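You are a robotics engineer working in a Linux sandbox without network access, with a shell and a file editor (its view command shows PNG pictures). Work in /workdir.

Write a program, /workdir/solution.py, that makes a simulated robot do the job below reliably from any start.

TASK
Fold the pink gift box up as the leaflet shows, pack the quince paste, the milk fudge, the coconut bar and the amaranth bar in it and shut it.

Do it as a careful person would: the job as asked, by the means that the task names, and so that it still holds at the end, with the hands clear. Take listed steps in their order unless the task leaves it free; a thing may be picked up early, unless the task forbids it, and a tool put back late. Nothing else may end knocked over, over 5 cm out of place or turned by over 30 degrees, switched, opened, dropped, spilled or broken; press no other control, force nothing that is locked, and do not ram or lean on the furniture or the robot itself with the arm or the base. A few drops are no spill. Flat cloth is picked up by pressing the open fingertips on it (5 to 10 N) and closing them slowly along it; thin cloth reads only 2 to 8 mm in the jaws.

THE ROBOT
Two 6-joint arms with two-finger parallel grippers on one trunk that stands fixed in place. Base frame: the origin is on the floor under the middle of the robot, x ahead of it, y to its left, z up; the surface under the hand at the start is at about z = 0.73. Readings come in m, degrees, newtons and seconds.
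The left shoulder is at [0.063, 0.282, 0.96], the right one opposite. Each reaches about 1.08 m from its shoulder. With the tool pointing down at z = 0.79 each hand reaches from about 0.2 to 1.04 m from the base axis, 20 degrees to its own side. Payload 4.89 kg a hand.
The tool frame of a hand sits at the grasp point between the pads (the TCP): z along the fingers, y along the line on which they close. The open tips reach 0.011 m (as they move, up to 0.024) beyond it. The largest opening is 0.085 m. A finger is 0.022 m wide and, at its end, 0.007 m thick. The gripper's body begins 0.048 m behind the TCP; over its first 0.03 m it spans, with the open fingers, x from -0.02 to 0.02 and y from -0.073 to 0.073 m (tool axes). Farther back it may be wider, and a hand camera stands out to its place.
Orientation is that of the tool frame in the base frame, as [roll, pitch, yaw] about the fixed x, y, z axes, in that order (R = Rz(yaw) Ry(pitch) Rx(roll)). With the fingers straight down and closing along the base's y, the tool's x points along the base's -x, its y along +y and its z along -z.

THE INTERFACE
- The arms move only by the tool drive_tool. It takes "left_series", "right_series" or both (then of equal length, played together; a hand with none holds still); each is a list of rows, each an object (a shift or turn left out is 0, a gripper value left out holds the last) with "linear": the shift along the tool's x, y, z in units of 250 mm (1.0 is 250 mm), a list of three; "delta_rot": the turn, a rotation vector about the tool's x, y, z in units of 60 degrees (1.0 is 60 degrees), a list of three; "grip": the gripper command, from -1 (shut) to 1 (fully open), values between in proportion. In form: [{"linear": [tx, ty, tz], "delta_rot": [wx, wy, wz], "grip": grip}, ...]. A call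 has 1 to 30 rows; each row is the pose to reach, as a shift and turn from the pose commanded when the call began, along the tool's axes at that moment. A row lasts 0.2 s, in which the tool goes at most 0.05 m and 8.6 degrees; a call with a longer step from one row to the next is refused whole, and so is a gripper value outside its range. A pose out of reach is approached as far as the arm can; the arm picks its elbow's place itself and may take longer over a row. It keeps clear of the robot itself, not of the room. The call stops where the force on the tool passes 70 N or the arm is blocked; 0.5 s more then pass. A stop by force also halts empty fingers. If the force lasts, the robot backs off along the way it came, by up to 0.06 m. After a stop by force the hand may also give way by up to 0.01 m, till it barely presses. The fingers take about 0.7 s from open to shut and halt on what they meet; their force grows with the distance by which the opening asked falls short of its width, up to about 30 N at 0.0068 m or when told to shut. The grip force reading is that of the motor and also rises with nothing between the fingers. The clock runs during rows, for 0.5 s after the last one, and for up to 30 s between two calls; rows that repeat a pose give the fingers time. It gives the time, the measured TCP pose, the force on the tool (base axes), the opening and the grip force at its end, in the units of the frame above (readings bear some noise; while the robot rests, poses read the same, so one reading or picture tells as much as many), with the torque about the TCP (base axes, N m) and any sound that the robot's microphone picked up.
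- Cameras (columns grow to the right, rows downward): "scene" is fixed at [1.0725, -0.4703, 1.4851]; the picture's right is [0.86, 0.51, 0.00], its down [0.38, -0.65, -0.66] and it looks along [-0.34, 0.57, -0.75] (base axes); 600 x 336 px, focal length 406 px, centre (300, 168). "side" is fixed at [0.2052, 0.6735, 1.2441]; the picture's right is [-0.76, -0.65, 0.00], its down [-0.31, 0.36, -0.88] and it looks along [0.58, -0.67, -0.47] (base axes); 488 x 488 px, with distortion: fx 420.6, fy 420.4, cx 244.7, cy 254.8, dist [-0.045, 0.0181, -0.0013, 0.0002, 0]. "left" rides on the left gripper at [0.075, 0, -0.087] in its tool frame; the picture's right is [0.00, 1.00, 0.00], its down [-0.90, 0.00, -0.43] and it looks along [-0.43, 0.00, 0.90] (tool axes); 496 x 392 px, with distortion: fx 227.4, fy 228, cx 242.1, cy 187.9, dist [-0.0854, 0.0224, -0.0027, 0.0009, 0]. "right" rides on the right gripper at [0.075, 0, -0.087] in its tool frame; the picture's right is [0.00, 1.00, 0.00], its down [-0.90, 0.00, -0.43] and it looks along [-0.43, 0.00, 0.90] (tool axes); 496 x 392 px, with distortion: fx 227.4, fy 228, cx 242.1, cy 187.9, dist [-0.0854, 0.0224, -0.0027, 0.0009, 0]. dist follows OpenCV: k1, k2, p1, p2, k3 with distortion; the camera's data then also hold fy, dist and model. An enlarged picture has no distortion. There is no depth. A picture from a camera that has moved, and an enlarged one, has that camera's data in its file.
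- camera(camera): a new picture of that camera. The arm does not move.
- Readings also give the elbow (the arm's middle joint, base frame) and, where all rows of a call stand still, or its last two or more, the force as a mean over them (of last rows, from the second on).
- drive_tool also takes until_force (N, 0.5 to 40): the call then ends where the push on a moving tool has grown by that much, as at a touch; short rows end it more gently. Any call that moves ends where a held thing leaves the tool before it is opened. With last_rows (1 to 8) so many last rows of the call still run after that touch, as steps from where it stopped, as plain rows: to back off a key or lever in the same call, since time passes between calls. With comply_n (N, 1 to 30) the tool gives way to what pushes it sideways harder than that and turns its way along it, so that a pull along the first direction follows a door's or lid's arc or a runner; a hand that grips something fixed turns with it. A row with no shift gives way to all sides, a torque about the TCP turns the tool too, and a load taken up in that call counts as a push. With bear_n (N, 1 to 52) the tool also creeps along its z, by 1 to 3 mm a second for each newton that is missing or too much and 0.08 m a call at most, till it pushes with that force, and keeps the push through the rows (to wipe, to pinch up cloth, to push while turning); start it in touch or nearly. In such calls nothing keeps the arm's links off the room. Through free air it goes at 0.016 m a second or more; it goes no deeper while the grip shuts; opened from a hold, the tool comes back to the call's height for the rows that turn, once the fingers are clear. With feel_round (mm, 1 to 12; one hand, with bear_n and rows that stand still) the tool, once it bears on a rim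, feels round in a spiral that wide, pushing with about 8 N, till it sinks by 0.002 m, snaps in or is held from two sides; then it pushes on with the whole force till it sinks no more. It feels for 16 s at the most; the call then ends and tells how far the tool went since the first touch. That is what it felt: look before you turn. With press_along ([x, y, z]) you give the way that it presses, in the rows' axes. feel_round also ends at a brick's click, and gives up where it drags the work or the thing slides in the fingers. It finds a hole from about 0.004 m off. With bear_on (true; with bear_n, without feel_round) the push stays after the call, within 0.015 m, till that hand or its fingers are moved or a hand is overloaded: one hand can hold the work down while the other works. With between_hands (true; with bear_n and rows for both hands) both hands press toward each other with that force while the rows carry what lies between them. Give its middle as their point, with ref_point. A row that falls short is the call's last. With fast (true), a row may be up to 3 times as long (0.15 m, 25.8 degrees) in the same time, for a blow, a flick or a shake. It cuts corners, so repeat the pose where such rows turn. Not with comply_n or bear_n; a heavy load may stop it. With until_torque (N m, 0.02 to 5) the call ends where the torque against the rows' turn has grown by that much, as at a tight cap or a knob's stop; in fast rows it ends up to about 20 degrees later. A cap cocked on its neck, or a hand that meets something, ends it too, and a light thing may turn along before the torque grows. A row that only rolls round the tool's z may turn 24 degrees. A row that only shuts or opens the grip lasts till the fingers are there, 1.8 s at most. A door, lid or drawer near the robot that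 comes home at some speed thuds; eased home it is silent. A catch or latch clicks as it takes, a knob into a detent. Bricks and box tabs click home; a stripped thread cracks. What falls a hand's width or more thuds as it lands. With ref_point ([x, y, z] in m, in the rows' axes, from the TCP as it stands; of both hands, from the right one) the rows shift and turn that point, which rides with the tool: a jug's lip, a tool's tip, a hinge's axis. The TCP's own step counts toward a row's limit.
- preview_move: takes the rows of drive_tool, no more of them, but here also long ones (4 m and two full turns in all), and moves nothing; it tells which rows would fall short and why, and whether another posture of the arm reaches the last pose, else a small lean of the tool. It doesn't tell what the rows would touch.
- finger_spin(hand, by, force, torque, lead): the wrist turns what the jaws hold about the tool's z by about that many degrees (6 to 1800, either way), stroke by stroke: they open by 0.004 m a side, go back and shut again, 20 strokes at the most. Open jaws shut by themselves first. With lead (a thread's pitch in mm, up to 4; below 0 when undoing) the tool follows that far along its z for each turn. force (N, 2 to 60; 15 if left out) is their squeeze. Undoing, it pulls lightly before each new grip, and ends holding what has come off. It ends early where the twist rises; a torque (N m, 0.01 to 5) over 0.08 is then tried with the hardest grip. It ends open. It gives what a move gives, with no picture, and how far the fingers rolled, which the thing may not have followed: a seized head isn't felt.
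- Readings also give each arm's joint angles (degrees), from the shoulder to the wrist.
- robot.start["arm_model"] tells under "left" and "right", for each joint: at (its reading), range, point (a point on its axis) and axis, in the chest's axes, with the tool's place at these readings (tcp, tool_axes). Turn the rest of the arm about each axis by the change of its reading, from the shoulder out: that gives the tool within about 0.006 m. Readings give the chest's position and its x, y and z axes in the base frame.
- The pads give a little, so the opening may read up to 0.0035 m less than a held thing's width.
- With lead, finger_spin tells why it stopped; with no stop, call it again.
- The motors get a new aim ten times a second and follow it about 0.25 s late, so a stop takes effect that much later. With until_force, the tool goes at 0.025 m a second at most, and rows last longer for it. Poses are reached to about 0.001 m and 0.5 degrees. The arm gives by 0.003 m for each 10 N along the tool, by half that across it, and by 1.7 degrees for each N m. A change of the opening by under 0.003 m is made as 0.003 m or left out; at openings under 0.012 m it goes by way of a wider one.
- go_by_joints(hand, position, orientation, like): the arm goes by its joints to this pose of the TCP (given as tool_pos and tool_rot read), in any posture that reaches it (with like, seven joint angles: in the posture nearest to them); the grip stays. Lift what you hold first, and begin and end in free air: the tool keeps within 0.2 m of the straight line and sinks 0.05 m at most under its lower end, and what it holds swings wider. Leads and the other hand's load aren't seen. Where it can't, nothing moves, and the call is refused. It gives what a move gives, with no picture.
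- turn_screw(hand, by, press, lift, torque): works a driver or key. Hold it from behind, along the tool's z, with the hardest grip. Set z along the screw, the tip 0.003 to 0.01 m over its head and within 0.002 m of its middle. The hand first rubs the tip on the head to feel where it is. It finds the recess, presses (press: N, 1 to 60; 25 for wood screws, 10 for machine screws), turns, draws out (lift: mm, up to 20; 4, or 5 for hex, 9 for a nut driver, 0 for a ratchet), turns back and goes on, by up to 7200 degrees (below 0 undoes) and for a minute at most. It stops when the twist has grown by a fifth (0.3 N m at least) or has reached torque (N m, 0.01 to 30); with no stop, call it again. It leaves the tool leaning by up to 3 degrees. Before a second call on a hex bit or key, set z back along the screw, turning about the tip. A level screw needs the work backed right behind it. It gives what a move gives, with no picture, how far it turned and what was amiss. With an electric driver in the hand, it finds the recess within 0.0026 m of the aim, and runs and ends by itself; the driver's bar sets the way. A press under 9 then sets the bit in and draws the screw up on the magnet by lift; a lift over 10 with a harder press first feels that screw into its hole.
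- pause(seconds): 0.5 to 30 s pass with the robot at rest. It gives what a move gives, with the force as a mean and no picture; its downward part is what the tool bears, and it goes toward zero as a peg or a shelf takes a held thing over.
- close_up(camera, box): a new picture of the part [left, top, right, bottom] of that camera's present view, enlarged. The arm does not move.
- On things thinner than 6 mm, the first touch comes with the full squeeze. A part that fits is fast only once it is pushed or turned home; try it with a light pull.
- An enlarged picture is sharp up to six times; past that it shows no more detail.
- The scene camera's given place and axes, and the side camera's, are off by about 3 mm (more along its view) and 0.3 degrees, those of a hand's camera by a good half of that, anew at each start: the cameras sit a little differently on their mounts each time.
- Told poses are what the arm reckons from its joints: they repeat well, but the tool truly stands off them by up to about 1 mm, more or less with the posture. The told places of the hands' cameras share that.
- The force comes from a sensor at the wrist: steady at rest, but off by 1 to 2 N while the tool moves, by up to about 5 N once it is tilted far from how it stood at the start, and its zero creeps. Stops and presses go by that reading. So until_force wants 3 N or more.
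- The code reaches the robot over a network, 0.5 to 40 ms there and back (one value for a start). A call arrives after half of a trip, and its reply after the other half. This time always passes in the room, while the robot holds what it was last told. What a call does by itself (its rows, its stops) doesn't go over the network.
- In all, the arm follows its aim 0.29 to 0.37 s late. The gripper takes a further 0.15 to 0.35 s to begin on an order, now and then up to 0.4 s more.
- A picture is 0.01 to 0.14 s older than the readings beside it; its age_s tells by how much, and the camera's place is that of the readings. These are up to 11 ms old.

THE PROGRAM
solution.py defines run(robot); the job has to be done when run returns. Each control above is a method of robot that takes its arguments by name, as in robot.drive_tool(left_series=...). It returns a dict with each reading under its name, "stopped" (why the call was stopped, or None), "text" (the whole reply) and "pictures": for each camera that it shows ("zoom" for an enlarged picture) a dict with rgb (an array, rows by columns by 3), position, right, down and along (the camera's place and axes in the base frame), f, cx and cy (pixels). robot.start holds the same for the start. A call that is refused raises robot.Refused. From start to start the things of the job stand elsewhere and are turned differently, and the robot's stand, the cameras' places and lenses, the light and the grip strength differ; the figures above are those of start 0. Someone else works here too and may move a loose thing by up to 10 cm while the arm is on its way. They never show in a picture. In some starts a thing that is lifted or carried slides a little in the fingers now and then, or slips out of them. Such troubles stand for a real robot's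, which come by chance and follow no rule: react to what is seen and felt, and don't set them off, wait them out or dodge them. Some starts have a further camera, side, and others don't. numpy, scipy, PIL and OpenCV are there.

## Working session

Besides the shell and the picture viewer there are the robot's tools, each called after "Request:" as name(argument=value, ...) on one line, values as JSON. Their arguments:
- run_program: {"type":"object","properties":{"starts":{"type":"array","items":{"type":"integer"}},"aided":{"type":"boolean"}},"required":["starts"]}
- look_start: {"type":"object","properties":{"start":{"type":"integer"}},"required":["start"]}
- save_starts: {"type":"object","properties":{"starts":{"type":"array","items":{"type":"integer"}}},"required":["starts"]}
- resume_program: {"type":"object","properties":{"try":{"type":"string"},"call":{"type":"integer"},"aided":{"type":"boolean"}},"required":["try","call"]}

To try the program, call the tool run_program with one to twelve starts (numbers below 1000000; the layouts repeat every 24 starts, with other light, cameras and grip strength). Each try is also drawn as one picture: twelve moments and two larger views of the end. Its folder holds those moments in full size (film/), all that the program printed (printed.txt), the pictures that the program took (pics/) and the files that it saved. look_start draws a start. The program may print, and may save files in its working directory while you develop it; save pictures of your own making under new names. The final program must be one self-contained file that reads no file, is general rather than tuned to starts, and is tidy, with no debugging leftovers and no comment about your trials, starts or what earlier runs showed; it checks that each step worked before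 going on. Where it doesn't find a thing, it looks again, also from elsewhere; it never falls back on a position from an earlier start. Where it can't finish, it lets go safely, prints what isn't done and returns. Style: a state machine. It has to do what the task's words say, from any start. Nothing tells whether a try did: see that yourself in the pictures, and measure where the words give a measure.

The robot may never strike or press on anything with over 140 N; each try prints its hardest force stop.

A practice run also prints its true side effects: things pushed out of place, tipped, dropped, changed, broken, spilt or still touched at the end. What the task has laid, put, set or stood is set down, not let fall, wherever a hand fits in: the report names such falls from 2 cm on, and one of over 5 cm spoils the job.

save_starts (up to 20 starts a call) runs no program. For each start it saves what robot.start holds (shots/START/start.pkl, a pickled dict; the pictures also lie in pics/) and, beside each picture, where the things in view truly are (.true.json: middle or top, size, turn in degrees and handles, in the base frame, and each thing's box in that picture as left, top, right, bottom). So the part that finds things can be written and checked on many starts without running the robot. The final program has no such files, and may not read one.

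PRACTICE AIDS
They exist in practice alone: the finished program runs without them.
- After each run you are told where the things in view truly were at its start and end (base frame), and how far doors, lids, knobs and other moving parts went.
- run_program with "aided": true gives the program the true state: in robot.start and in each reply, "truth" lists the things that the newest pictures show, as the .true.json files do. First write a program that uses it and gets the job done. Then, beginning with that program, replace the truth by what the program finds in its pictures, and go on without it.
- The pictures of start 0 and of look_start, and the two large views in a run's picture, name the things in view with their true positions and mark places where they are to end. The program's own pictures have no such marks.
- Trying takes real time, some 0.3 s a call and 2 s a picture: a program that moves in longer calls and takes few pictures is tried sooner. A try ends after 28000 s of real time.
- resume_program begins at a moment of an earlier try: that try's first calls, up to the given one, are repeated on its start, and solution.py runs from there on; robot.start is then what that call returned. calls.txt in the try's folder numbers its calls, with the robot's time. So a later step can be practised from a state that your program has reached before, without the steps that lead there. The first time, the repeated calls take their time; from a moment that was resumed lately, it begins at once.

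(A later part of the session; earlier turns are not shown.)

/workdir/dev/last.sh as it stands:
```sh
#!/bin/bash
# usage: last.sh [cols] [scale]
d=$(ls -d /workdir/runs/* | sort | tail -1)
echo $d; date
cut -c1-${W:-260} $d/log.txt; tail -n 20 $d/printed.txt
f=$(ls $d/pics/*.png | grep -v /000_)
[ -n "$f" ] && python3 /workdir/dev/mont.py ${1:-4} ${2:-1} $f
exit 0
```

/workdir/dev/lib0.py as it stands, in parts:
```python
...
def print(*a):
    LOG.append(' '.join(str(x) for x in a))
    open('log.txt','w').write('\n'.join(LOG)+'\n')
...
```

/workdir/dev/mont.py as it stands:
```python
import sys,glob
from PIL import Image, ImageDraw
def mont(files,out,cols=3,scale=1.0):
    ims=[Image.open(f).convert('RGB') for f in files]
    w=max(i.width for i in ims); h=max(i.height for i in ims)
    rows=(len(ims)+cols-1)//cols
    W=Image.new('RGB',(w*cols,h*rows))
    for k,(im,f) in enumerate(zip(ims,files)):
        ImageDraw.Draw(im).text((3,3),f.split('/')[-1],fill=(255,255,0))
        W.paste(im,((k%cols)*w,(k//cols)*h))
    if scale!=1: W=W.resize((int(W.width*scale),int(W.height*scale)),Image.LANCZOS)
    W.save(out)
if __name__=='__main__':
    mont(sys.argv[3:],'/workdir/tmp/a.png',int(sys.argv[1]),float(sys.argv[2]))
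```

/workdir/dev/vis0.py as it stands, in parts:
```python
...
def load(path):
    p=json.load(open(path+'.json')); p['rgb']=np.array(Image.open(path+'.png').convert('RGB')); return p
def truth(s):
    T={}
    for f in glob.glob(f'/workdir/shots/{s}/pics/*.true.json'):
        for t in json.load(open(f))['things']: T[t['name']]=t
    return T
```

Request:
run_program(starts=[7], aided=true)

```text
start 7: the program ran to its end; ended at 30 s after 17 calls; force stops 0; side effects: sweets box is still touched; picture: runs/011_start7/film.png
truly, at the start (base frame, m): pink gift box middle [0.775, -0.052, 0.731], turned -98.0 degrees; quince paste middle [0.608, 0.176, 0.739], turned 96.0 degrees; pink gift box inside top [0.779, -0.052, 0.732], turned -98.0 degrees; milk fudge middle [0.85, -0.25, 0.739], turned -138.0 degrees; coconut bar middle [0.983, -0.207, 0.739], turned 64.0 degrees; amaranth bar middle [0.685, 0.267, 0.739], turned 85.0 degrees; brass wing nut middle [0.79, 0.397, 0.83], turned -90.0 degrees; pink gift box right front ear middle [0.683, -0.146, 0.731], turned to -0.0 degrees (shut 90.0, open 0.0); pink gift box right inner wall middle [0.751, -0.218, 0.731], turned to 0.0 degrees (shut 90.0, open 0.0); pink gift box right wall top middle [0.755, -0.191, 0.731], turned to 0.0 degrees (shut 90.0, open 0.0); pink gift box right outer wall middle [0.759, -0.163, 0.731], turned to -0.0 degrees (shut 90.0, open 0.0); mill bridge middle [0.79, 0.461, 0.819], turned -90.0 degrees; pink gift box left front ear middle [0.714, 0.065, 0.731], turned to -0.0 degrees (shut 90.0, open 0.0); pink gift box front wall middle [0.697, -0.04, 0.731], turned to 0.0 degrees (shut 90.0, open 0.0); pink gift box left inner wall middle [0.8, 0.114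, 0.731], turned to 0.0 degrees (shut 90.0, open 0.0); pink gift box left wall top middle [0.796, 0.087, 0.731], turned to 0.0 degrees (shut 90.0, open 0.0)
truly, at the end (base frame, m): pink gift box middle [0.789, -0.053, 0.731], turned -93.0 degrees; quince paste middle [0.608, 0.176, 0.739], turned 96.0 degrees; pink gift box inside top [0.792, -0.054, 0.732], turned -93.0 degrees; milk fudge middle [0.85, -0.25, 0.739], turned -138.0 degrees; coconut bar middle [0.983, -0.207, 0.739], turned 64.0 degrees; amaranth bar middle [0.685, 0.267, 0.739], turned 85.0 degrees; pink gift box left outer wall middle [0.795, 0.058, 0.731], turned to 0.0 degrees (shut 90.0, open 0.0); pink gift box front wall middle [0.71, -0.049, 0.731], turned to 0.0 degrees (shut 90.0, open 0.0); pink gift box left back ear middle [0.873, 0.048, 0.731], turned to 0.0 degrees (shut 90.0, open 0.0); pink gift box left wall top middle [0.797, 0.087, 0.731], turned to -0.0 degrees (shut 90.0, open 0.0); pink gift box back wall middle [0.868, -0.058, 0.731], turned to -0.0 degrees (shut 90.0, open 0.0); pink gift box left inner wall middle [0.798, 0.114, 0.731], turned to -0.0 degrees (shut 90.0, open 0.0); pink gift box left front ear middle [0.717, 0.058, 0.731], turned to 0.0 degrees (shut 90.0, open 0.0); pink gift box right front ear middle [0.704, -0.155, 0.731], turned to 0.0 degrees (shut 90.0, open 0.0); pink gift box left lid wing middle [0.954, 0.034, 0.731], turned to 0.0 degrees (shut 90.0, open 0.0); pink gift box right outer wall middle [0.782, -0.165, 0.731], turned to 0.0 degrees (shut 90.0, open 0.0)
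truly, parts that move: pink gift box right front ear turns from 90 (shut) to 0 (open) degrees: -0 at the start, -0 to -0 on the way, 0 at the end; pink gift box right inner wall turns from 90 (shut) to 0 (open) degrees: 0 at the start, 0 to 0 on the way, 0 at the end; pink gift box right wall top turns from 90 (shut) to 0 (open) degrees: 0 at the start, 0 to 0 on the way, 0 at the end; pink gift box right outer wall turns from 90 (shut) to 0 (open) degrees: -0 at the start, -0 to -0 on the way, 0 at the end; pink gift box left front ear turns from 90 (shut) to 0 (open) degrees: -0 at the start, -0 to -0 on the way, 0 at the end; pink gift box front wall turns from 90 (shut) to 0 (open) degrees: 0 at the start, 0 to 0 on the way, 0 at the end; pink gift box left inner wall turns from 90 (shut) to 0 (open) degrees: 0 at the start, 0 to 0 on the way, -0 at the end; pink gift box left wall top turns from 90 (shut) to 0 (open) degrees: 0 at the start, 0 to 0 on the way, -0 at the end
```

```bash
cd /workdir; W=200 dev/last.sh
```

```text
/workdir/runs/011_start7
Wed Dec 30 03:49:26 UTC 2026
   press [ 1.1 -1.8 13.7]
   press [ 0.8 -3.5 17.7]
   press [ 0.6  0.5 17.2]
[12.9] hold | l t=[-60.6  25.4   8.2] e=[-0.8  1.7  9.1] F=[ 0.3 -0.2 18.2] box [0.775, -0.052, 0.731] y-98.0 t0
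[17.0] table | r t=[  24.9 -122.     0.8] e=[0. 0. 0.] F=[-0.3  0.5  1.4] box [0.775, -0.052, 0.731] y-98.0 t0
[20.1] edge | r t=[  24.8 -110.4    1.1] e=[-0.2  0.4 -0. ] F=[ 0.3 -0.5 -0.1] box [0.781, -0.052, 0.731] y-97.0 t0
[ 24.76634855 -99.48796725   0.07253071]
   lean [-0.1 -1.   0.3] [ 0.2 -0.3  0.1]
   lean [ 0.  -1.4  0.1] [ 0.2 -0.  -0.1]
   lean [ 0.4 -2.9  0.3] [0.2 1.1 0. ]
   lean [ 0.  -3.  -0.1] [ 0.2 -0.3 -0.4]
[25.7] 15 | l t=[-60.9  25.6   8.6] e=[-1.   1.9  9.5] F=[-0.6 -0.4  4.3] | r t=[ 25.1 -98.9  14.3] e=[ 0.1  0.6 -0.3] F=[ 0.7  0.  -0.1] box [0.789, -0.053, 0.731] y-93.0 t0
[28.4] 45 | r t=[ 25.1 -85.8  37.5] e=[ 0.1  0.2 -0.5] F=[ 1.1  0.2 -0.4] box [0.789, -0.053, 0.731] y-93.0 t0
[29.5] rest | r t=[ 25.  -98.   32.6] e=[-0.1  0.9 -0.2] F=[-0.3  1.1  0.3] box [0.789, -0.053, 0.731] y-93.0 t0
```

```bash
cd /workdir; ls; ls dev runs; cat dev/lib0.py; cat dev/e4.py; cat dev/last.sh; cat dev/vis0.py; cat dev/mont.py
```

```text
dev
pics
runs
shots
solution.py
start0
tmp
dev:
e1.py
e2.py
e3.py
e4.py
last.sh
lib0.py
mont.py
vis0.py

runs:
003_start7
004_start7
005_start7
006_start7
007_start17
008_start7
009_start7
010_start7
011_start7
import numpy as np, json, math, time
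import cv2
from scipy.spatial.transform import Rotation as Rot

def rot(axis, deg):
    axis=np.asarray(axis,float)
    return Rot.from_rotvec(axis/np.linalg.norm(axis)*math.radians(deg)).as_matrix()
def unit(v):
    v=np.asarray(v,float); return v/np.linalg.norm(v)
def frame(z, x):
    z=unit(z); x=np.asarray(x,float); x=unit(x-z*(x@z)); return np.column_stack([x,np.cross(z,x),z])
def rpy(R): return Rot.from_matrix(R).as_euler('xyz',degrees=True)
def from_rpy(a): return Rot.from_euler('xyz',a,degrees=True).as_matrix()
HANDS=('left','right')
class Rig:
    def __init__(s, robot):
        s.robot=robot; s.r=robot.start; s.cmd={}; s.grip={}
        for h in HANDS: s.sync(h)
        s.n=0
    def pose(s,h): return np.array(s.r[h+'_tool_pos'],float), from_rpy(s.r[h+'_tool_rot'])
    def force(s,h): return np.array(s.r[h+'_ft_force'],float)
    def sync(s,h): s.cmd[h]=s.pose(h)
    def dense(s,h,way,step,turn):
        p0,R0=s.cmd[h]; out=[]
        for w in way:
            p,R=np.asarray(w[0],float),w[1]
            rv=Rot.from_matrix(R0.T@R).as_rotvec()
            n=max(1,math.ceil(np.linalg.norm(p-p0)/step-1e-9),math.ceil(np.degrees(np.linalg.norm(rv))/turn-1e-9))
            for i in range(1,n+1): out.append((p0+(p-p0)*i/n,R0@Rot.from_rotvec(rv*i/n).as_matrix(),w[2] if len(w)>2 else None))
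            p0,R0=p,R
        return out
    def rows(s,h,pts):
        p0,R0=s.cmd[h]; rows=[]
        for p,R,g in pts:
            row={'linear':list(R0.T@(p-p0)/0.25),'delta_rot':list(np.degrees(Rot.from_matrix(R0.T@R).as_rotvec())/60)}
            row={k:[float(x) for x in v] for k,v in row.items()}
            if g is not None: row['grip']=float(g)
            rows.append(row)
        return rows
    def move(s,step=0.045,turn=8.0,left=None,right=None,**kw):
        pts={h:s.dense(h,w,step,turn) for h,w in (('left',left),('right',right)) if w}
        n=max(len(v) for v in pts.values())
        for h in pts: pts[h]+= [pts[h][-1]]*(n-len(pts[h]))
        for i in range(0,n,30):
            s.r=s.robot.drive_tool(**{h+'_series':s.rows(h,v[i:i+30]) for h,v in pts.items()},**kw)
            for h,v in pts.items(): s.cmd[h]=v[i:i+30][-1][:2]
            if s.r['stopped']:
                ('force on the tool changed' in s.r['stopped']) or print('STOPPED',s.r['stopped'][:170])
                for h in pts: s.sync(h)
                break
        return s.r
    def show(s,tag='',hands=HANDS):
        o=f"[{s.r['time']:.1f}] {tag}"
        for h in hands:
            p,R=s.pose(h); c,Rc=s.cmd[h]
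            if hasattr(s,'B'):
                o+=f" | {h[0]} t={np.round(s.B.T@(p+R[:,2]*reach(s.r[h+'_gripper_width'])-s.c)*1000,1)} e={np.round(s.B.T@(p-c)*1000,1)} F={np.round(s.B.T@s.force(h),1)}"
                continue
            o+=f" | {h[0]} p={np.round(p*1000,1)} e={np.round((p-c)*1000,1)} {np.degrees(Rot.from_matrix(Rc.T@R).magnitude()):.1f}d F={s.force(h)} w={s.r[h+'_gripper_width']}"
        extra=[l for l in s.r['text'].split('\n') if not l.startswith(('left_','right_','chest','time','stopped')) and 'joints allow' not in l]
        print(o,angles(s.r),*extra)

PIV={'front wall':(0,-53.4),'back wall':(0,53.4),'lid':(0,105.8),'tuck flap':(0,210.3)}
CEN={'front wall':(0,-78.9),'back wall':(0,79.6),'lid':(0,158.1),'tuck flap':(0,232.7)}
for sd,sg in (('left',-1),('right',1)):
    for n,pv,ce in (('back ear',(83.4,79.9),(106.8,77.9)),('front ear',(83.4,-79.9),(106.8,-77.9)),('inner wall',(142.65,0),(168.2,0)),('outer wall',(85.85,0),(112,0)),('wall top',(137.8,0),(140.4,0)),('lid wing',(77.8,157),(96.85,159.6))):
        PIV[sd+' '+n]=(sg*pv[0],pv[1]); CEN[sd+' '+n]=(sg*ce[0],ce[1])
def truth_box(tr):
    """box frame from the truth list (flat parts only)"""
    A=[];B=[]
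    for t in tr:
        n=t['name'][14:]
        if t['name']=='pink gift box': A.append((0,0));B.append(t['centre'][:2]); yaw=t['yaw']
        elif t['name'].startswith('pink gift box ') and n in PIV and abs(t['centre'][2]-0.731)<0.0006 and abs(t['pivot'][2]-0.731)<0.0006:
            A+= [PIV[n],CEN[n]]; B+=[t['pivot'][:2],t['centre'][:2]]
    A=np.array(A)/1000;B=np.array(B)
    if len(A)>3:
        a=A-A.mean(0);b=B-B.mean(0)
        th=math.atan2((a[:,0]*b[:,1]-a[:,1]*b[:,0]).sum(),(a*b).sum())
    else: th=math.radians(yaw)
    R=rot([0,0,1],math.degrees(th)); c=B.mean(0)-R[:2,:2]@A.mean(0)
    return np.array([c[0],c[1],0.73]),R
def angles(r):
    o=[]
    for t in r.get('truth',[]):
        if t['name']=='pink gift box': o.append(f"box {t['centre']} y{t['yaw']} t{t['tilt']}")
        elif 'now' in t and t['name'].startswith('pink') and abs(t['now'])>0.25: o.append(''.join(w[0] for w in t['name'][14:].split())+'=%g'%t['now'])
    return ' '.join(o)
LOG=[]
def print(*a):
    LOG.append(' '.join(str(x) for x in a))
    open('log.txt','w').write('\n'.join(LOG)+'\n')
np.set_printoptions(suppress=True,linewidth=200)
def project(pic,P):
    d=np.asarray(P,float)-np.asarray(pic['position'])
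    z=d@np.asarray(pic['along']); zz=np.where(z>1e-3,z,np.nan)
    x=d@np.asarray(pic['right'])/zz; y=d@np.asarray(pic['down'])/zz
    if pic.get('dist') is not None:
        k1,k2,p1,p2,k3=pic['dist']; r2=x*x+y*y; q=1+r2*(k1+r2*(k2+r2*k3))
        x,y=x*q+2*p1*x*y+p2*(r2+2*x*x),y*q+p1*(r2+2*y*y)+2*p2*x*y
    return np.stack([pic['cx']+pic['f']*x,pic['cy']+pic.get('fy',pic['f'])*y],-1)
def zoom_at(robot,pic,cam,p,half):
    u,v=project(pic,p); d=(np.asarray(p)-pic['position'])@pic['along']; h=half*pic['f']/d
    H,W=pic['rgb'].shape[:2]
    return robot.close_up(camera=cam,box=[int(max(0,u-h*W/H)),int(max(0,v-h)),int(min(W,u+h*W/H)),int(min(H,v+h))])

def reach(w): return (24.3-(58-math.sqrt(58**2-(w*500-5)**2)))/1000
def tip(p,R,w=0): return (p-R[:,2]*reach(w),R)
class Box(Rig):
    def frame_from_truth(s):
        s.c,s.B=truth_box(s.r['truth'])
    def W(s,x,y,z): return s.c+s.B@np.array([x,y,z],float)/1000
    def T(s,z,x): return s.B@frame(z,x)
    def at(s,P,R,w=0,off=(0,0)):
        """pose that puts the fingertip point (offset in tool x,y, mm) at box point P"""
        return (s.W(*P)-R@np.array([off[0]/1000,off[1]/1000,reach(w)]),R)
    def where(s,h,off=(0,0)):
        p,R=s.pose(h); return s.B.T@(p+R@np.array([off[0]/1000,off[1]/1000,reach(s.r[h+'_gripper_width'])])-s.c)*1000
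    def go(s,h,way,**kw): return s.move(**{h:way},**kw)
    def hold(s,h,X,Y,R,off,n=18):
        s.go(h,[s.at((X,Y,70),R,0,off)+(-1,),s.at((X,Y,7),R,0,off)])
        f0=s.force(h)
        s.go(h,[s.at((X,Y,-4),R,0,off)],step=0.002,until_force=4)
        s.press(h,np.array([0,0,n]),f0)
        s.show('hold',[h])
    def press(s,h,want,f0,tol=2.0):
        for i in range(5):
            e=want-(s.force(h)-f0)
            if np.linalg.norm(e)<tol: break
            p,R=s.cmd[h]
            s.go(h,[(p-e*np.array([0.00028,0.00028,0.00045]),R)])
            print('   press',np.round(s.B.T@(s.force(h)-f0),1))
    def lean(s,h,d,n,f0):
        for i in range(4):
            e=n+(s.force(h)-f0)@d
            if e<1: break
            p,R=s.cmd[h]
            s.go(h,[(p+d*max(e*0.0005,0.001),R)])
            print('   lean',np.round(s.B.T@(s.force(h)-f0),1),np.round(s.B.T@(s.cmd[h][0]-s.pose(h)[0])*1000,1))
    def pic(s,cam):
        r=s.robot.camera(camera=cam); s.r=dict(s.r,truth=r.get('truth',[])); return r['pictures'][cam]
def run(robot):
    g=Box(robot); g.frame_from_truth()
    RL=g.T([0.7,0,-1],[1,0,0]); RR=g.T([0,0.1,-1],[0,1,0])
    RR=g.T([0,-0.1,-1],[0,1,0])
    g.go('right',[([0.55,-0.25,0.95],RR,-1)])
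    g.hold('left',-70,25,RL,(-11,0))
    X=25; o=(11,0); h='right'
    g.go(h,[g.at((X,-112,100),RR,0,o),g.at((X,-112,5),RR,0,o)])
    f0=g.force(h)
    g.go(h,[g.at((X,-112,-5),RR,0,o)],step=0.002,until_force=4); g.show('table',[h])
    g.pic(h)
    z0=g.where(h,o)[2]
    g.go(h,[g.at((X,-100,z0+0.3),RR,0,o)],step=0.001,until_force=5); g.show('edge',[h]); t=g.where(h,o); print(t)
    g.lean(h,g.B[:,1],6,f0); t=g.where(h,o); dl=(g.B.T@(g.cmd[h][0]-g.pose(h)[0]))[1]*1000
    Y0=t[1]+52.3
    def arc(a,rad):
        a=math.radians(a); return g.at((X,Y0-rad*math.cos(a),z0+0.3+rad*math.sin(a)),RR,0,o)
    g.go(h,[arc(a,52.3-dl-0.5) for a in range(0,16,3)]); g.show('15')
    g.go(h,[arc(a,52.3-dl-0.5) for a in range(18,46,3)]); g.show('45',[h])
    RR=g.T([0,0.0,-1],[0,1,0])
    def push(a,h=32):
        a=math.radians(a)
        return g.at((X,Y0-0.8-(52*math.cos(a) if a<math.pi/2 else h/math.tan(a)),0.8+h),RR,0,o)
    g.go(h,[push(20)],step=0.01); g.show('rest',[h])
    if g.r['truth'] and max(t.get('now',0) for t in g.r['truth'])<10: return
    for a in (60,75,90,100,110,120,130):
        g.go(h,[push(a)]*3,step=0.01); g.show(f'at{a}',[h])
        g.go(h,[push(a-40)]*2,step=0.02); g.show('  rest',[])
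    g.r=robot.pause(seconds=5); g.show('5s',[])
    g.r=robot.pause(seconds=10); g.show('15s',[])
#!/bin/bash
# usage: last.sh [cols] [scale]
d=$(ls -d /workdir/runs/* | sort | tail -1)
echo $d; date
cut -c1-${W:-260} $d/log.txt; tail -n 20 $d/printed.txt
f=$(ls $d/pics/*.png | grep -v /000_)
[ -n "$f" ] && python3 /workdir/dev/mont.py ${1:-4} ${2:-1} $f
exit 0
import numpy as np, cv2, json, pickle, glob
from PIL import Image
def project(pic,P):
    d=np.asarray(P,float)-np.asarray(pic['position'])
    z=d@np.asarray(pic['along']); zz=np.where(z>1e-3,z,np.nan)
    x=d@np.asarray(pic['right'])/zz; y=d@np.asarray(pic['down'])/zz
    if pic.get('dist') is not None:
        k1,k2,p1,p2,k3=pic['dist']; r2=x*x+y*y; q=1+r2*(k1+r2*(k2+r2*k3))
        x,y=x*q+2*p1*x*y+p2*(r2+2*x*x),y*q+p1*(r2+2*y*y)+2*p2*x*y
    return np.stack([pic['cx']+pic['f']*x,pic['cy']+pic.get('fy',pic['f'])*y],-1)
def sample(pic,P,off=0.0):
    uv=np.nan_to_num(project(pic,P),nan=-10).astype(np.float32)-off
    return cv2.remap(pic['rgb'],uv[...,0],uv[...,1],cv2.INTER_LINEAR)
def load(path):
    p=json.load(open(path+'.json')); p['rgb']=np.array(Image.open(path+'.png').convert('RGB')); return p
def truth(s):
    T={}
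    for f in glob.glob(f'/workdir/shots/{s}/pics/*.true.json'):
        for t in json.load(open(f))['things']: T[t['name']]=t
    return T
import sys,glob
from PIL import Image, ImageDraw
def mont(files,out,cols=3,scale=1.0):
    ims=[Image.open(f).convert('RGB') for f in files]
    w=max(i.width for i in ims); h=max(i.height for i in ims)
    rows=(len(ims)+cols-1)//cols
    W=Image.new('RGB',(w*cols,h*rows))
    for k,(im,f) in enumerate(zip(ims,files)):
        ImageDraw.Draw(im).text((3,3),f.split('/')[-1],fill=(255,255,0))
        W.paste(im,((k%cols)*w,(k//cols)*h))
    if scale!=1: W=W.resize((int(W.width*scale),int(W.height*scale)),Image.LANCZOS)
    W.save(out)
if __name__=='__main__':
    mont(sys.argv[3:],'/workdir/tmp/a.png',int(sys.argv[1]),float(sys.argv[2]))
```

View /workdir/start0/pics/000_scene.png

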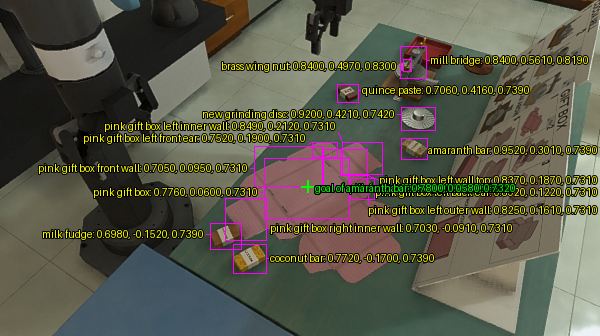

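```bash
cd /workdir; python3 -c "
import pickle,json
s=pickle.load(open('shots/7/start.pkl','rb'))
print([k for k in s])
for h in ('left','right'):
    m=s['arm_model'][h]
    print(h, json.dumps(m))
print(s['chest position'], s['chest axes'])
for k in s:
    if k not in('pictures','arm_model','text','truth'): print(k,s[k])
"; cut -c1-250 runs/006_start7/log.txt; python3 -c "
import sys; sys.path.insert(0,'dev')
from vis0 import *
for s in range(24):
    T=truth(s); b=T.get('pink gift box')
    print(s, b and (b['centre'],b['yaw']), [ (n[:2],[round(x,2) for x in T[n]['centre'][:2]]) for n in T if n in ('quince paste','milk fudge','coconut bar','amaranth bar','new grinding disc')])
"
```

```text
['stopped', 'text', 'time', 'left_tool_pos', 'left_tool_rot', 'left_ft_force', 'left_ft_torque', 'left_gripper_width', 'left_grip_force', 'left_joint angles', 'left_elbow', 'right_tool_pos', 'right_tool_rot', 'right_ft_force', 'right_ft_torque', 'right_gripper_width', 'right_grip_force', 'right_joint angles', 'right_elbow', 'chest position', 'chest axes', 'pictures', 'arm_model']
left {"at": [3.99, 10.85, 0.01, 97.81, 108.7, 89.98, 3.97], "range": [[-170.0, 170.0], [-95.0, 112.0], [0.0, 0.0], [2.0, 164.0], [-66.0, 273.0], [-170.0, 170.0], [-175.0, 175.0]], "point": [[0.06, 0.42, 0.0], [0.0504, 0.2823, 0.0], [0.0504, 0.2823, 0.0], [0.1393, 0.4075, 0.4174], [0.5098, 0.3816, 0.292], [0.501, 0.255, 0.292], [0.6008, 0.248, 0.1921]], "axis": [[0.0, 0.0, -1.0], [0.0695, 0.9976, 0.0], [0.0, 0.0, 0.0], [0.0695, 0.9976, 0.0], [-0.0695, -0.9976, 0.0], [0.9976, -0.0695, 0.0008], [-0.0008, 0.0005, 1.0]], "slides": [false, false, false, false, false, false, false], "tcp": [0.6009, 0.2479, 0.05], "tool_axes": [[-1.0, 0.0002, -0.0008], [0.0002, 1.0, -0.0005], [0.0008, -0.0005, -1.0]]}
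right {"at": [5.16, 5.06, 0.0, 108.97, 114.09, 90.01, 5.16], "range": [[-170.0, 170.0], [-95.0, 112.0], [0.0, 0.0], [2.0, 164.0], [-66.0, 273.0], [-170.0, 170.0], [-175.0, 175.0]], "point": [[0.06, -0.42, 0.0], [0.0476, -0.2826, 0.0], [0.0476, -0.2826, 0.0], [0.0967, -0.4097, 0.4233], [0.4533, -0.3775, 0.2637], [0.4418, -0.251, 0.2637], [0.5415, -0.242, 0.1638]], "axis": [[0.0, 0.0, 1.0], [-0.0899, 0.9959, 0.0], [0.0, 0.0, 0.0], [-0.0899, 0.9959, 0.0], [0.0899, -0.9959, 0.0], [-0.9959, -0.0899, -0.0009], [0.0009, -0.0002, -1.0]], "slides": [false, false, false, false, false, false, false], "tcp": [0.5417, -0.242, 0.0217], "tool_axes": [[-1.0, 0.0, -0.0009], [0.0, 1.0, -0.0002], [0.0009, -0.0002, -1.0]]}
[-0.0, -0.0001, 0.96] [[1.0, -0.0002, 0.0], [0.0002, 1.0, 0.0], [0.0, 0.0, 1.0]]
stopped None
time 0.0
left_tool_pos [0.6009, 0.2479, 1.01]
left_tool_rot [180.0, 0.0, -180.0]
left_ft_force [0.2, 0.3, 0.1]
left_ft_torque [-0.04, 0.03, 0.0]
left_gripper_width 0.0851
left_grip_force 0.0
left_joint angles [4.0, 10.8, 0.0, 97.8, 108.7, 90.0, 4.0]
left_elbow [0.1391, 0.4071, 1.377]
right_tool_pos [0.5415, -0.242, 0.9817]
right_tool_rot [180.0, 0.1, 180.0]
right_ft_force [-0.3, -0.1, -0.1]
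right_ft_torque [0.02, -0.05, 0.01]
right_gripper_width 0.0851
right_grip_force 0.0
right_joint angles [5.2, 5.1, 0.0, 109.0, 114.1, 90.0, 5.2]
right_elbow [0.0969, -0.4101, 1.3831]
chest position [-0.0, -0.0001, 0.96]
chest axes [[1.0, -0.0002, 0.0], [0.0002, 1.0, 0.0], [0.0, 0.0, 1.0]]
0 ([0.776, 0.06, 0.731], -116.0) [('qu', [0.71, 0.42]), ('mi', [0.7, -0.15]), ('co', [0.77, -0.17]), ('am', [0.95, 0.3]), ('ne', [0.92, 0.42])]
1 ([0.737, 0.099, 0.731], -124.0) [('qu', [0.71, 0.44]), ('mi', [0.97, -0.13]), ('co', [0.76, -0.18]), ('am', [0.99, 0.23])]
2 ([0.726, 0.099, 0.731], -85.0) [('qu', [0.64, 0.44]), ('mi', [0.84, -0.1]), ('co', [0.68, -0.17]), ('am', [0.82, 0.29])]
3 ([0.699, -0.019, 0.731], -123.0) [('qu', [0.63, 0.26]), ('mi', [0.85, -0.21]), ('co', [0.7, -0.3]), ('am', [0.71, 0.28])]
4 ([0.788, 0.139, 0.731], -97.0) [('qu', [0.67, 0.4]), ('mi', [0.95, -0.12]), ('co', [0.78, -0.19]), ('am', [0.95, 0.31])]
5 ([0.775, -0.019, 0.731], -19.0) [('qu', [0.71, 0.25]), ('mi', [0.87, -0.31]), ('co', [0.78, -0.29]), ('am', [0.67, 0.18])]
6 ([0.755, 0.004, 0.731], -50.0) [('qu', [0.64, 0.29]), ('mi', [0.84, -0.25]), ('co', [0.65, -0.3]), ('am', [0.72, 0.29])]
7 ([0.775, -0.052, 0.731], -98.0) [('qu', [0.61, 0.18]), ('mi', [0.85, -0.25]), ('co', [0.98, -0.21]), ('am', [0.69, 0.27])]
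8 ([0.771, -0.033, 0.731], -111.0) [('qu', [0.7, 0.21]), ('mi', [0.9, -0.25]), ('co', [0.75, -0.3]), ('am', [1.0, 0.17]), ('ne', [0.92, 0.27])]
9 ([0.826, -0.011, 0.731], 96.0) [('qu', [0.62, 0.31]), ('mi', [0.8, -0.27]), ('co', [0.63, -0.28]), ('am', [0.68, 0.18]), ('ne', [0.82, 0.32])]
10 ([0.688, -0.105, 0.731], -84.0) [('qu', [0.92, 0.09]), ('mi', [0.74, -0.38]), ('co', [0.88, -0.32]), ('am', [0.75, 0.15])]
11 ([0.686, 0.089, 0.731], -93.0) [('qu', [0.7, 0.41]), ('mi', [0.86, -0.14]), ('co', [0.67, -0.19]), ('am', [0.92, 0.27])]
12 ([0.721, 0.05, 0.731], -53.0) [('qu', [0.82, 0.2]), ('mi', [0.8, -0.27]), ('co', [0.64, -0.24]), ('am', [0.66, 0.34])]
13 ([0.726, -0.032, 0.731], -68.0) [('qu', [0.7, 0.21]), ('mi', [0.74, -0.29]), ('co', [0.65, -0.26]), ('am', [0.7, 0.32]), ('ne', [0.87, 0.32])]
14 ([0.73, 0.071, 0.731], -81.0) [('qu', [0.71, 0.35]), ('mi', [0.94, -0.09]), ('co', [0.84, -0.16]), ('am', [0.94, 0.26]), ('ne', [0.92, 0.42])]
15 ([0.798, -0.119, 0.731], -105.0) [('qu', [0.78, 0.16]), ('mi', [0.82, -0.37]), ('co', [0.96, -0.31]), ('am', [0.95, 0.03])]
16 ([0.741, 0.153, 0.731], -109.0) [('qu', [0.69, 0.34]), ('mi', [0.9, -0.1]), ('co', [0.79, -0.16]), ('am', [0.95, 0.28])]
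17 ([0.683, 0.07, 0.731], -73.0) [('qu', [0.62, 0.22]), ('mi', [0.68, -0.21]), ('co', [0.88, -0.17]), ('am', [0.76, 0.32]), ('ne', [0.87, 0.37])]
18 ([0.732, -0.067, 0.731], -70.0) [('qu', [0.73, 0.24]), ('mi', [0.78, -0.28]), ('co', [0.93, -0.29]), ('am', [0.95, 0.15])]
19 ([0.692, -0.088, 0.731], -115.0) [('qu', [0.68, 0.2]), ('mi', [0.9, -0.27]), ('co', [0.82, -0.29]), ('am', [0.82, 0.15])]
20 ([0.687, -0.026, 0.731], -67.0) [('qu', [0.69, 0.25]), ('mi', [0.71, -0.29]), ('co', [0.8, -0.25]), ('am', [0.84, 0.21])]
21 ([0.851, -0.148, 0.731], 77.0) [('qu', [0.71, 0.13]), ('mi', [0.67, -0.36]), ('co', [0.9, -0.35]), ('am', [0.66, 0.27])]
22 ([0.771, -0.097, 0.731], -99.0) [('qu', [0.94, 0.09]), ('mi', [0.94, -0.34]), ('co', [0.84, -0.32]), ('am', [0.75, 0.15])]
23 ([0.79, -0.079, 0.731], -50.0) [('qu', [0.71, 0.15]), ('mi', [0.93, -0.31]), ('co', [0.85, -0.34]), ('am', [0.91, 0.11])]cut: runs/006_start7/log.txt: No such file or directory
```

```bash
cd /workdir; ls runs/006_start7 runs/006_start7/pics; cut -c1-260 runs/006_start7/printed.txt | tail -40; python3 -c "
import sys; sys.path.insert(0,'dev')
from vis0 import *
T=truth(7)
for n,t in T.items(): print({k:v for k,v in t.items() if k!='box'})
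" | cut -c1-330 | grep -v left
```

```text
runs/006_start7:
calls.txt
film
film.png
pics
printed.txt
solution.py

runs/006_start7/pics:
000_left.json
000_left.png
000_right.json
000_right.png
000_scene.json
000_scene.png
000_side.json
000_side.png
007_right.json
007_right.png
014_right.json
014_right.png
017_right.json
017_right.png
021_right.json
021_right.png
023_right.json
023_right.png
STOPPED stopped in row 10 (left hand): the force on the tool changed by as muc
STOPPED stopped in row 13 (right hand): the force on the tool changed by as mu
[11.5] rtouch | l t=[-29.7   0.2   2.3] e=[-0.1  0.4 -0.8] F=[-3.  -3.6 13.7] | r t=[214.7  -0.5   0. ] e=[0. 0. 0.] F=[-0.3  0.5  0.4] box [0.776, -0.052, 0.731] y-98.0 t0 riw=-0 rwt=-0 low=0 fw=0 bw=-0 row=0 lwt=-0 lfe=0 lbe=0 liw=-0
STOPPED stopped in row 15 (right hand): the force on the tool changed by as mu
[15.0] edge | r t=[ 2.039e+02 -6.000e-01  2.000e-01] e=[0. 0. 0.] F=[1.4 0.9 0.6] box [0.776, -0.052, 0.731] y-98.0 t0 riw=-0 rwt=-0 low=0 fw=0 bw=0 row=0.1 lwt=-0 lfe=0 lbe=0 rfe=0
[16.1] up | r t=[203.8  -0.6   0. ] e=[ 0.7 -0.  -0.2] F=[ 3.2 -0.   2. ] box [0.776, -0.052, 0.731] y-98.0 t0 riw=-0 rwt=-0 low=0 fw=0 bw=0 row=-0 lwt=-0 lfe=0 lbe=0 rfe=0
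[17.2] up | r t=[203.8  -0.3   1. ] e=[ 1.1  0.3 -0.7] F=[3.6 0.4 0.1] box [0.776, -0.052, 0.731] y-98.0 t0 riw=-0 rwt=-0 low=0 fw=0 bw=0 row=0.6 lwt=-0 lfe=0 lbe=0 rfe=0
[18.3] up | r t=[203.7  -0.4   2.7] e=[ 1.2  0.2 -0.5] F=[ 2.7 -0.1  0.1] box [0.776, -0.052, 0.731] y-98.0 t0 riw=0 rwt=0.1 low=0 fw=0 bw=0 row=1.5 lwt=-0 lfe=0 lbe=0 rfe=0
[19.4] up | r t=[ 2.037e+02 -2.000e-01  5.800e+00] e=[ 1.5  0.4 -0.4] F=[ 5.2  0.1 -1.2] box [0.776, -0.052, 0.731] y-98.0 t0 riw=1.2 rwt=1.4 low=0 fw=0 bw=-0 row=1.9 lwt=-0 lfe=0 lbe=0 rfe=0
[19.4] pic box [0.776, -0.052, 0.731] y-98.0 t0 riw=1.2 rwt=1.4 low=0 fw=0 bw=-0 row=1.9 lwt=-0 lfe=0 lbe=0 rfe=0 taken
[20.6] up | r t=[202.9   0.   10.4] e=[1.5 0.6 0.2] F=[ 5.2  1.1 -0.1] box [0.776, -0.052, 0.731] y-98.0 t0 riw=3.6 rwt=3.8 low=0 fw=0 bw=0 row=2 lwt=-0 lfe=0 lbe=0 rfe=0
[21.7] up | r t=[2.016e+02 1.000e-01 1.540e+01] e=[1.7 0.7 0.2] F=[ 5.7 -0.5  0.7] box [0.776, -0.052, 0.731] y-98.0 t0 riw=8.5 rwt=8.5 low=0 fw=0 bw=0 row=-0 lwt=-0 lfe=0 lbe=0 rfe=0
[21.7] pic box [0.776, -0.052, 0.731] y-98.0 t0 riw=8.5 rwt=8.5 low=0 fw=0 bw=0 row=-0 lwt=-0 lfe=0 lbe=0 rfe=0 taken
[22.8] up | r t=[197.7  -0.2  25.1] e=[ 1.7  0.4 -0.1] F=[5.6 2.3 0.7] box [0.776, -0.052, 0.731] y-98.0 t0 riw=14.4 rwt=14.1 low=0 fw=0 bw=0 row=-0 lwt=-0 lfe=0 lbe=0 rfe=0
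[23.9] up | r t=[ 1.907e+02 -1.000e-01  3.570e+01] e=[0.8 0.4 0.5] F=[3.9 1.2 0.7] box [0.776, -0.052, 0.731] y-98.0 t0 riw=25.3 rwt=17 low=0 fw=0 bw=0 row=-0 lwt=-0 lfe=0 lbe=0 rfe=0
[23.9] pic box [0.776, -0.052, 0.731] y-98.0 t0 riw=25.3 rwt=17 low=0 fw=0 bw=0 row=-0 lwt=-0 lfe=0 lbe=0 rfe=0 taken
[26.2] off | r t=[220.4  -0.3  94.6] e=[ 0.5  0.2 -0.6] F=[ 0.5  0.4 -0.6] box [0.776, -0.052, 0.731] y-98.0 t0 low=0 fw=0 bw=0 lwt=-0 lfe=0 lbe=0 riw=6.1 liw=-0 rwt=1.2 row=0
[26.2] pic box [0.776, -0.052, 0.731] y-98.0 t0 low=0 fw=0 bw=0 lwt=-0 lfe=0 lbe=0 riw=6.1 liw=-0 rwt=1.2 row=0 taken
{'name': 'pink gift box', 'centre': [0.775, -0.052, 0.731], 'size': [0.171, 0.107, 0.002], 'yaw': -98.0, 'tilt': 0, 'foot_top_z': [0.73, 0.732]}
{'name': 'quince paste', 'centre': [0.608, 0.176, 0.739], 'size': [0.058, 0.034, 0.017], 'yaw': 96.0, 'tilt': 0, 'foot_top_z': [0.73, 0.747]}
{'name': 'pink gift box inside', 'top': [0.779, -0.052, 0.732], 'size': [0.132, 0.081], 'yaw': -98.0}
{'name': 'milk fudge', 'centre': [0.85, -0.25, 0.739], 'size': [0.058, 0.034, 0.017], 'yaw': -138.0, 'tilt': 0, 'foot_top_z': [0.73, 0.747]}
{'name': 'coconut bar', 'centre': [0.983, -0.207, 0.739], 'size': [0.058, 0.034, 0.017], 'yaw': 64.0, 'tilt': 0, 'foot_top_z': [0.73, 0.747]}
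{'name': 'amaranth bar', 'centre': [0.685, 0.267, 0.739], 'size': [0.058, 0.034, 0.017], 'yaw': 85.0, 'tilt': 0, 'foot_top_z': [0.73, 0.747]}
{'name': 'brass wing nut', 'centre': [0.79, 0.397, 0.83], 'size': [0.042, 0.018, 0.023], 'yaw': -90.0, 'tilt': 0, 'foot_top_z': [0.819, 0.842]}
{'name': 'pink gift box right front ear', 'centre': [0.683, -0.146, 0.731], 'handles': [[0.684, -0.164, 0.731]], 'moves': 'turns', 'axis': [-0.99, 0.15, 0.0], 'pivot': [0.684, -0.123, 0.731], 'now': -0.0, 'shut_open': [90.0, 0.0]}
{'name': 'pink gift box right inner wall', 'centre': [0.751, -0.218, 0.731], 'handles': [[0.748, -0.236, 0.731]], 'moves': 'turns', 'axis': [-0.99, 0.15, 0.0], 'pivot': [0.754, -0.193, 0.731], 'now': 0.0, 'shut_open': [90.0, 0.0]}
{'name': 'pink gift box right wall top', 'centre': [0.755, -0.191, 0.731], 'moves': 'turns', 'axis': [-0.99, 0.15, 0.0], 'pivot': [0.755, -0.188, 0.731], 'now': 0.0, 'shut_open': [90.0, 0.0]}
{'name': 'pink gift box right outer wall', 'centre': [0.759, -0.163, 0.731], 'moves': 'turns', 'axis': [-0.99, 0.15, 0.0], 'pivot': [0.763, -0.137, 0.731], 'now': -0.0, 'shut_open': [90.0, 0.0]}
{'name': 'mill bridge', 'centre': [0.79, 0.461, 0.819], 'size': [0.15, 0.024, 0.046], 'yaw': -90.0, 'tilt': 0, 'foot_top_z': [0.796, 0.842]}
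{'name': 'pink gift box front wall', 'centre': [0.697, -0.04, 0.731], 'moves': 'turns', 'axis': [0.15, 0.99, 0.0], 'pivot': [0.722, -0.044, 0.731], 'now': 0.0, 'shut_open': [90.0, 0.0]}
```

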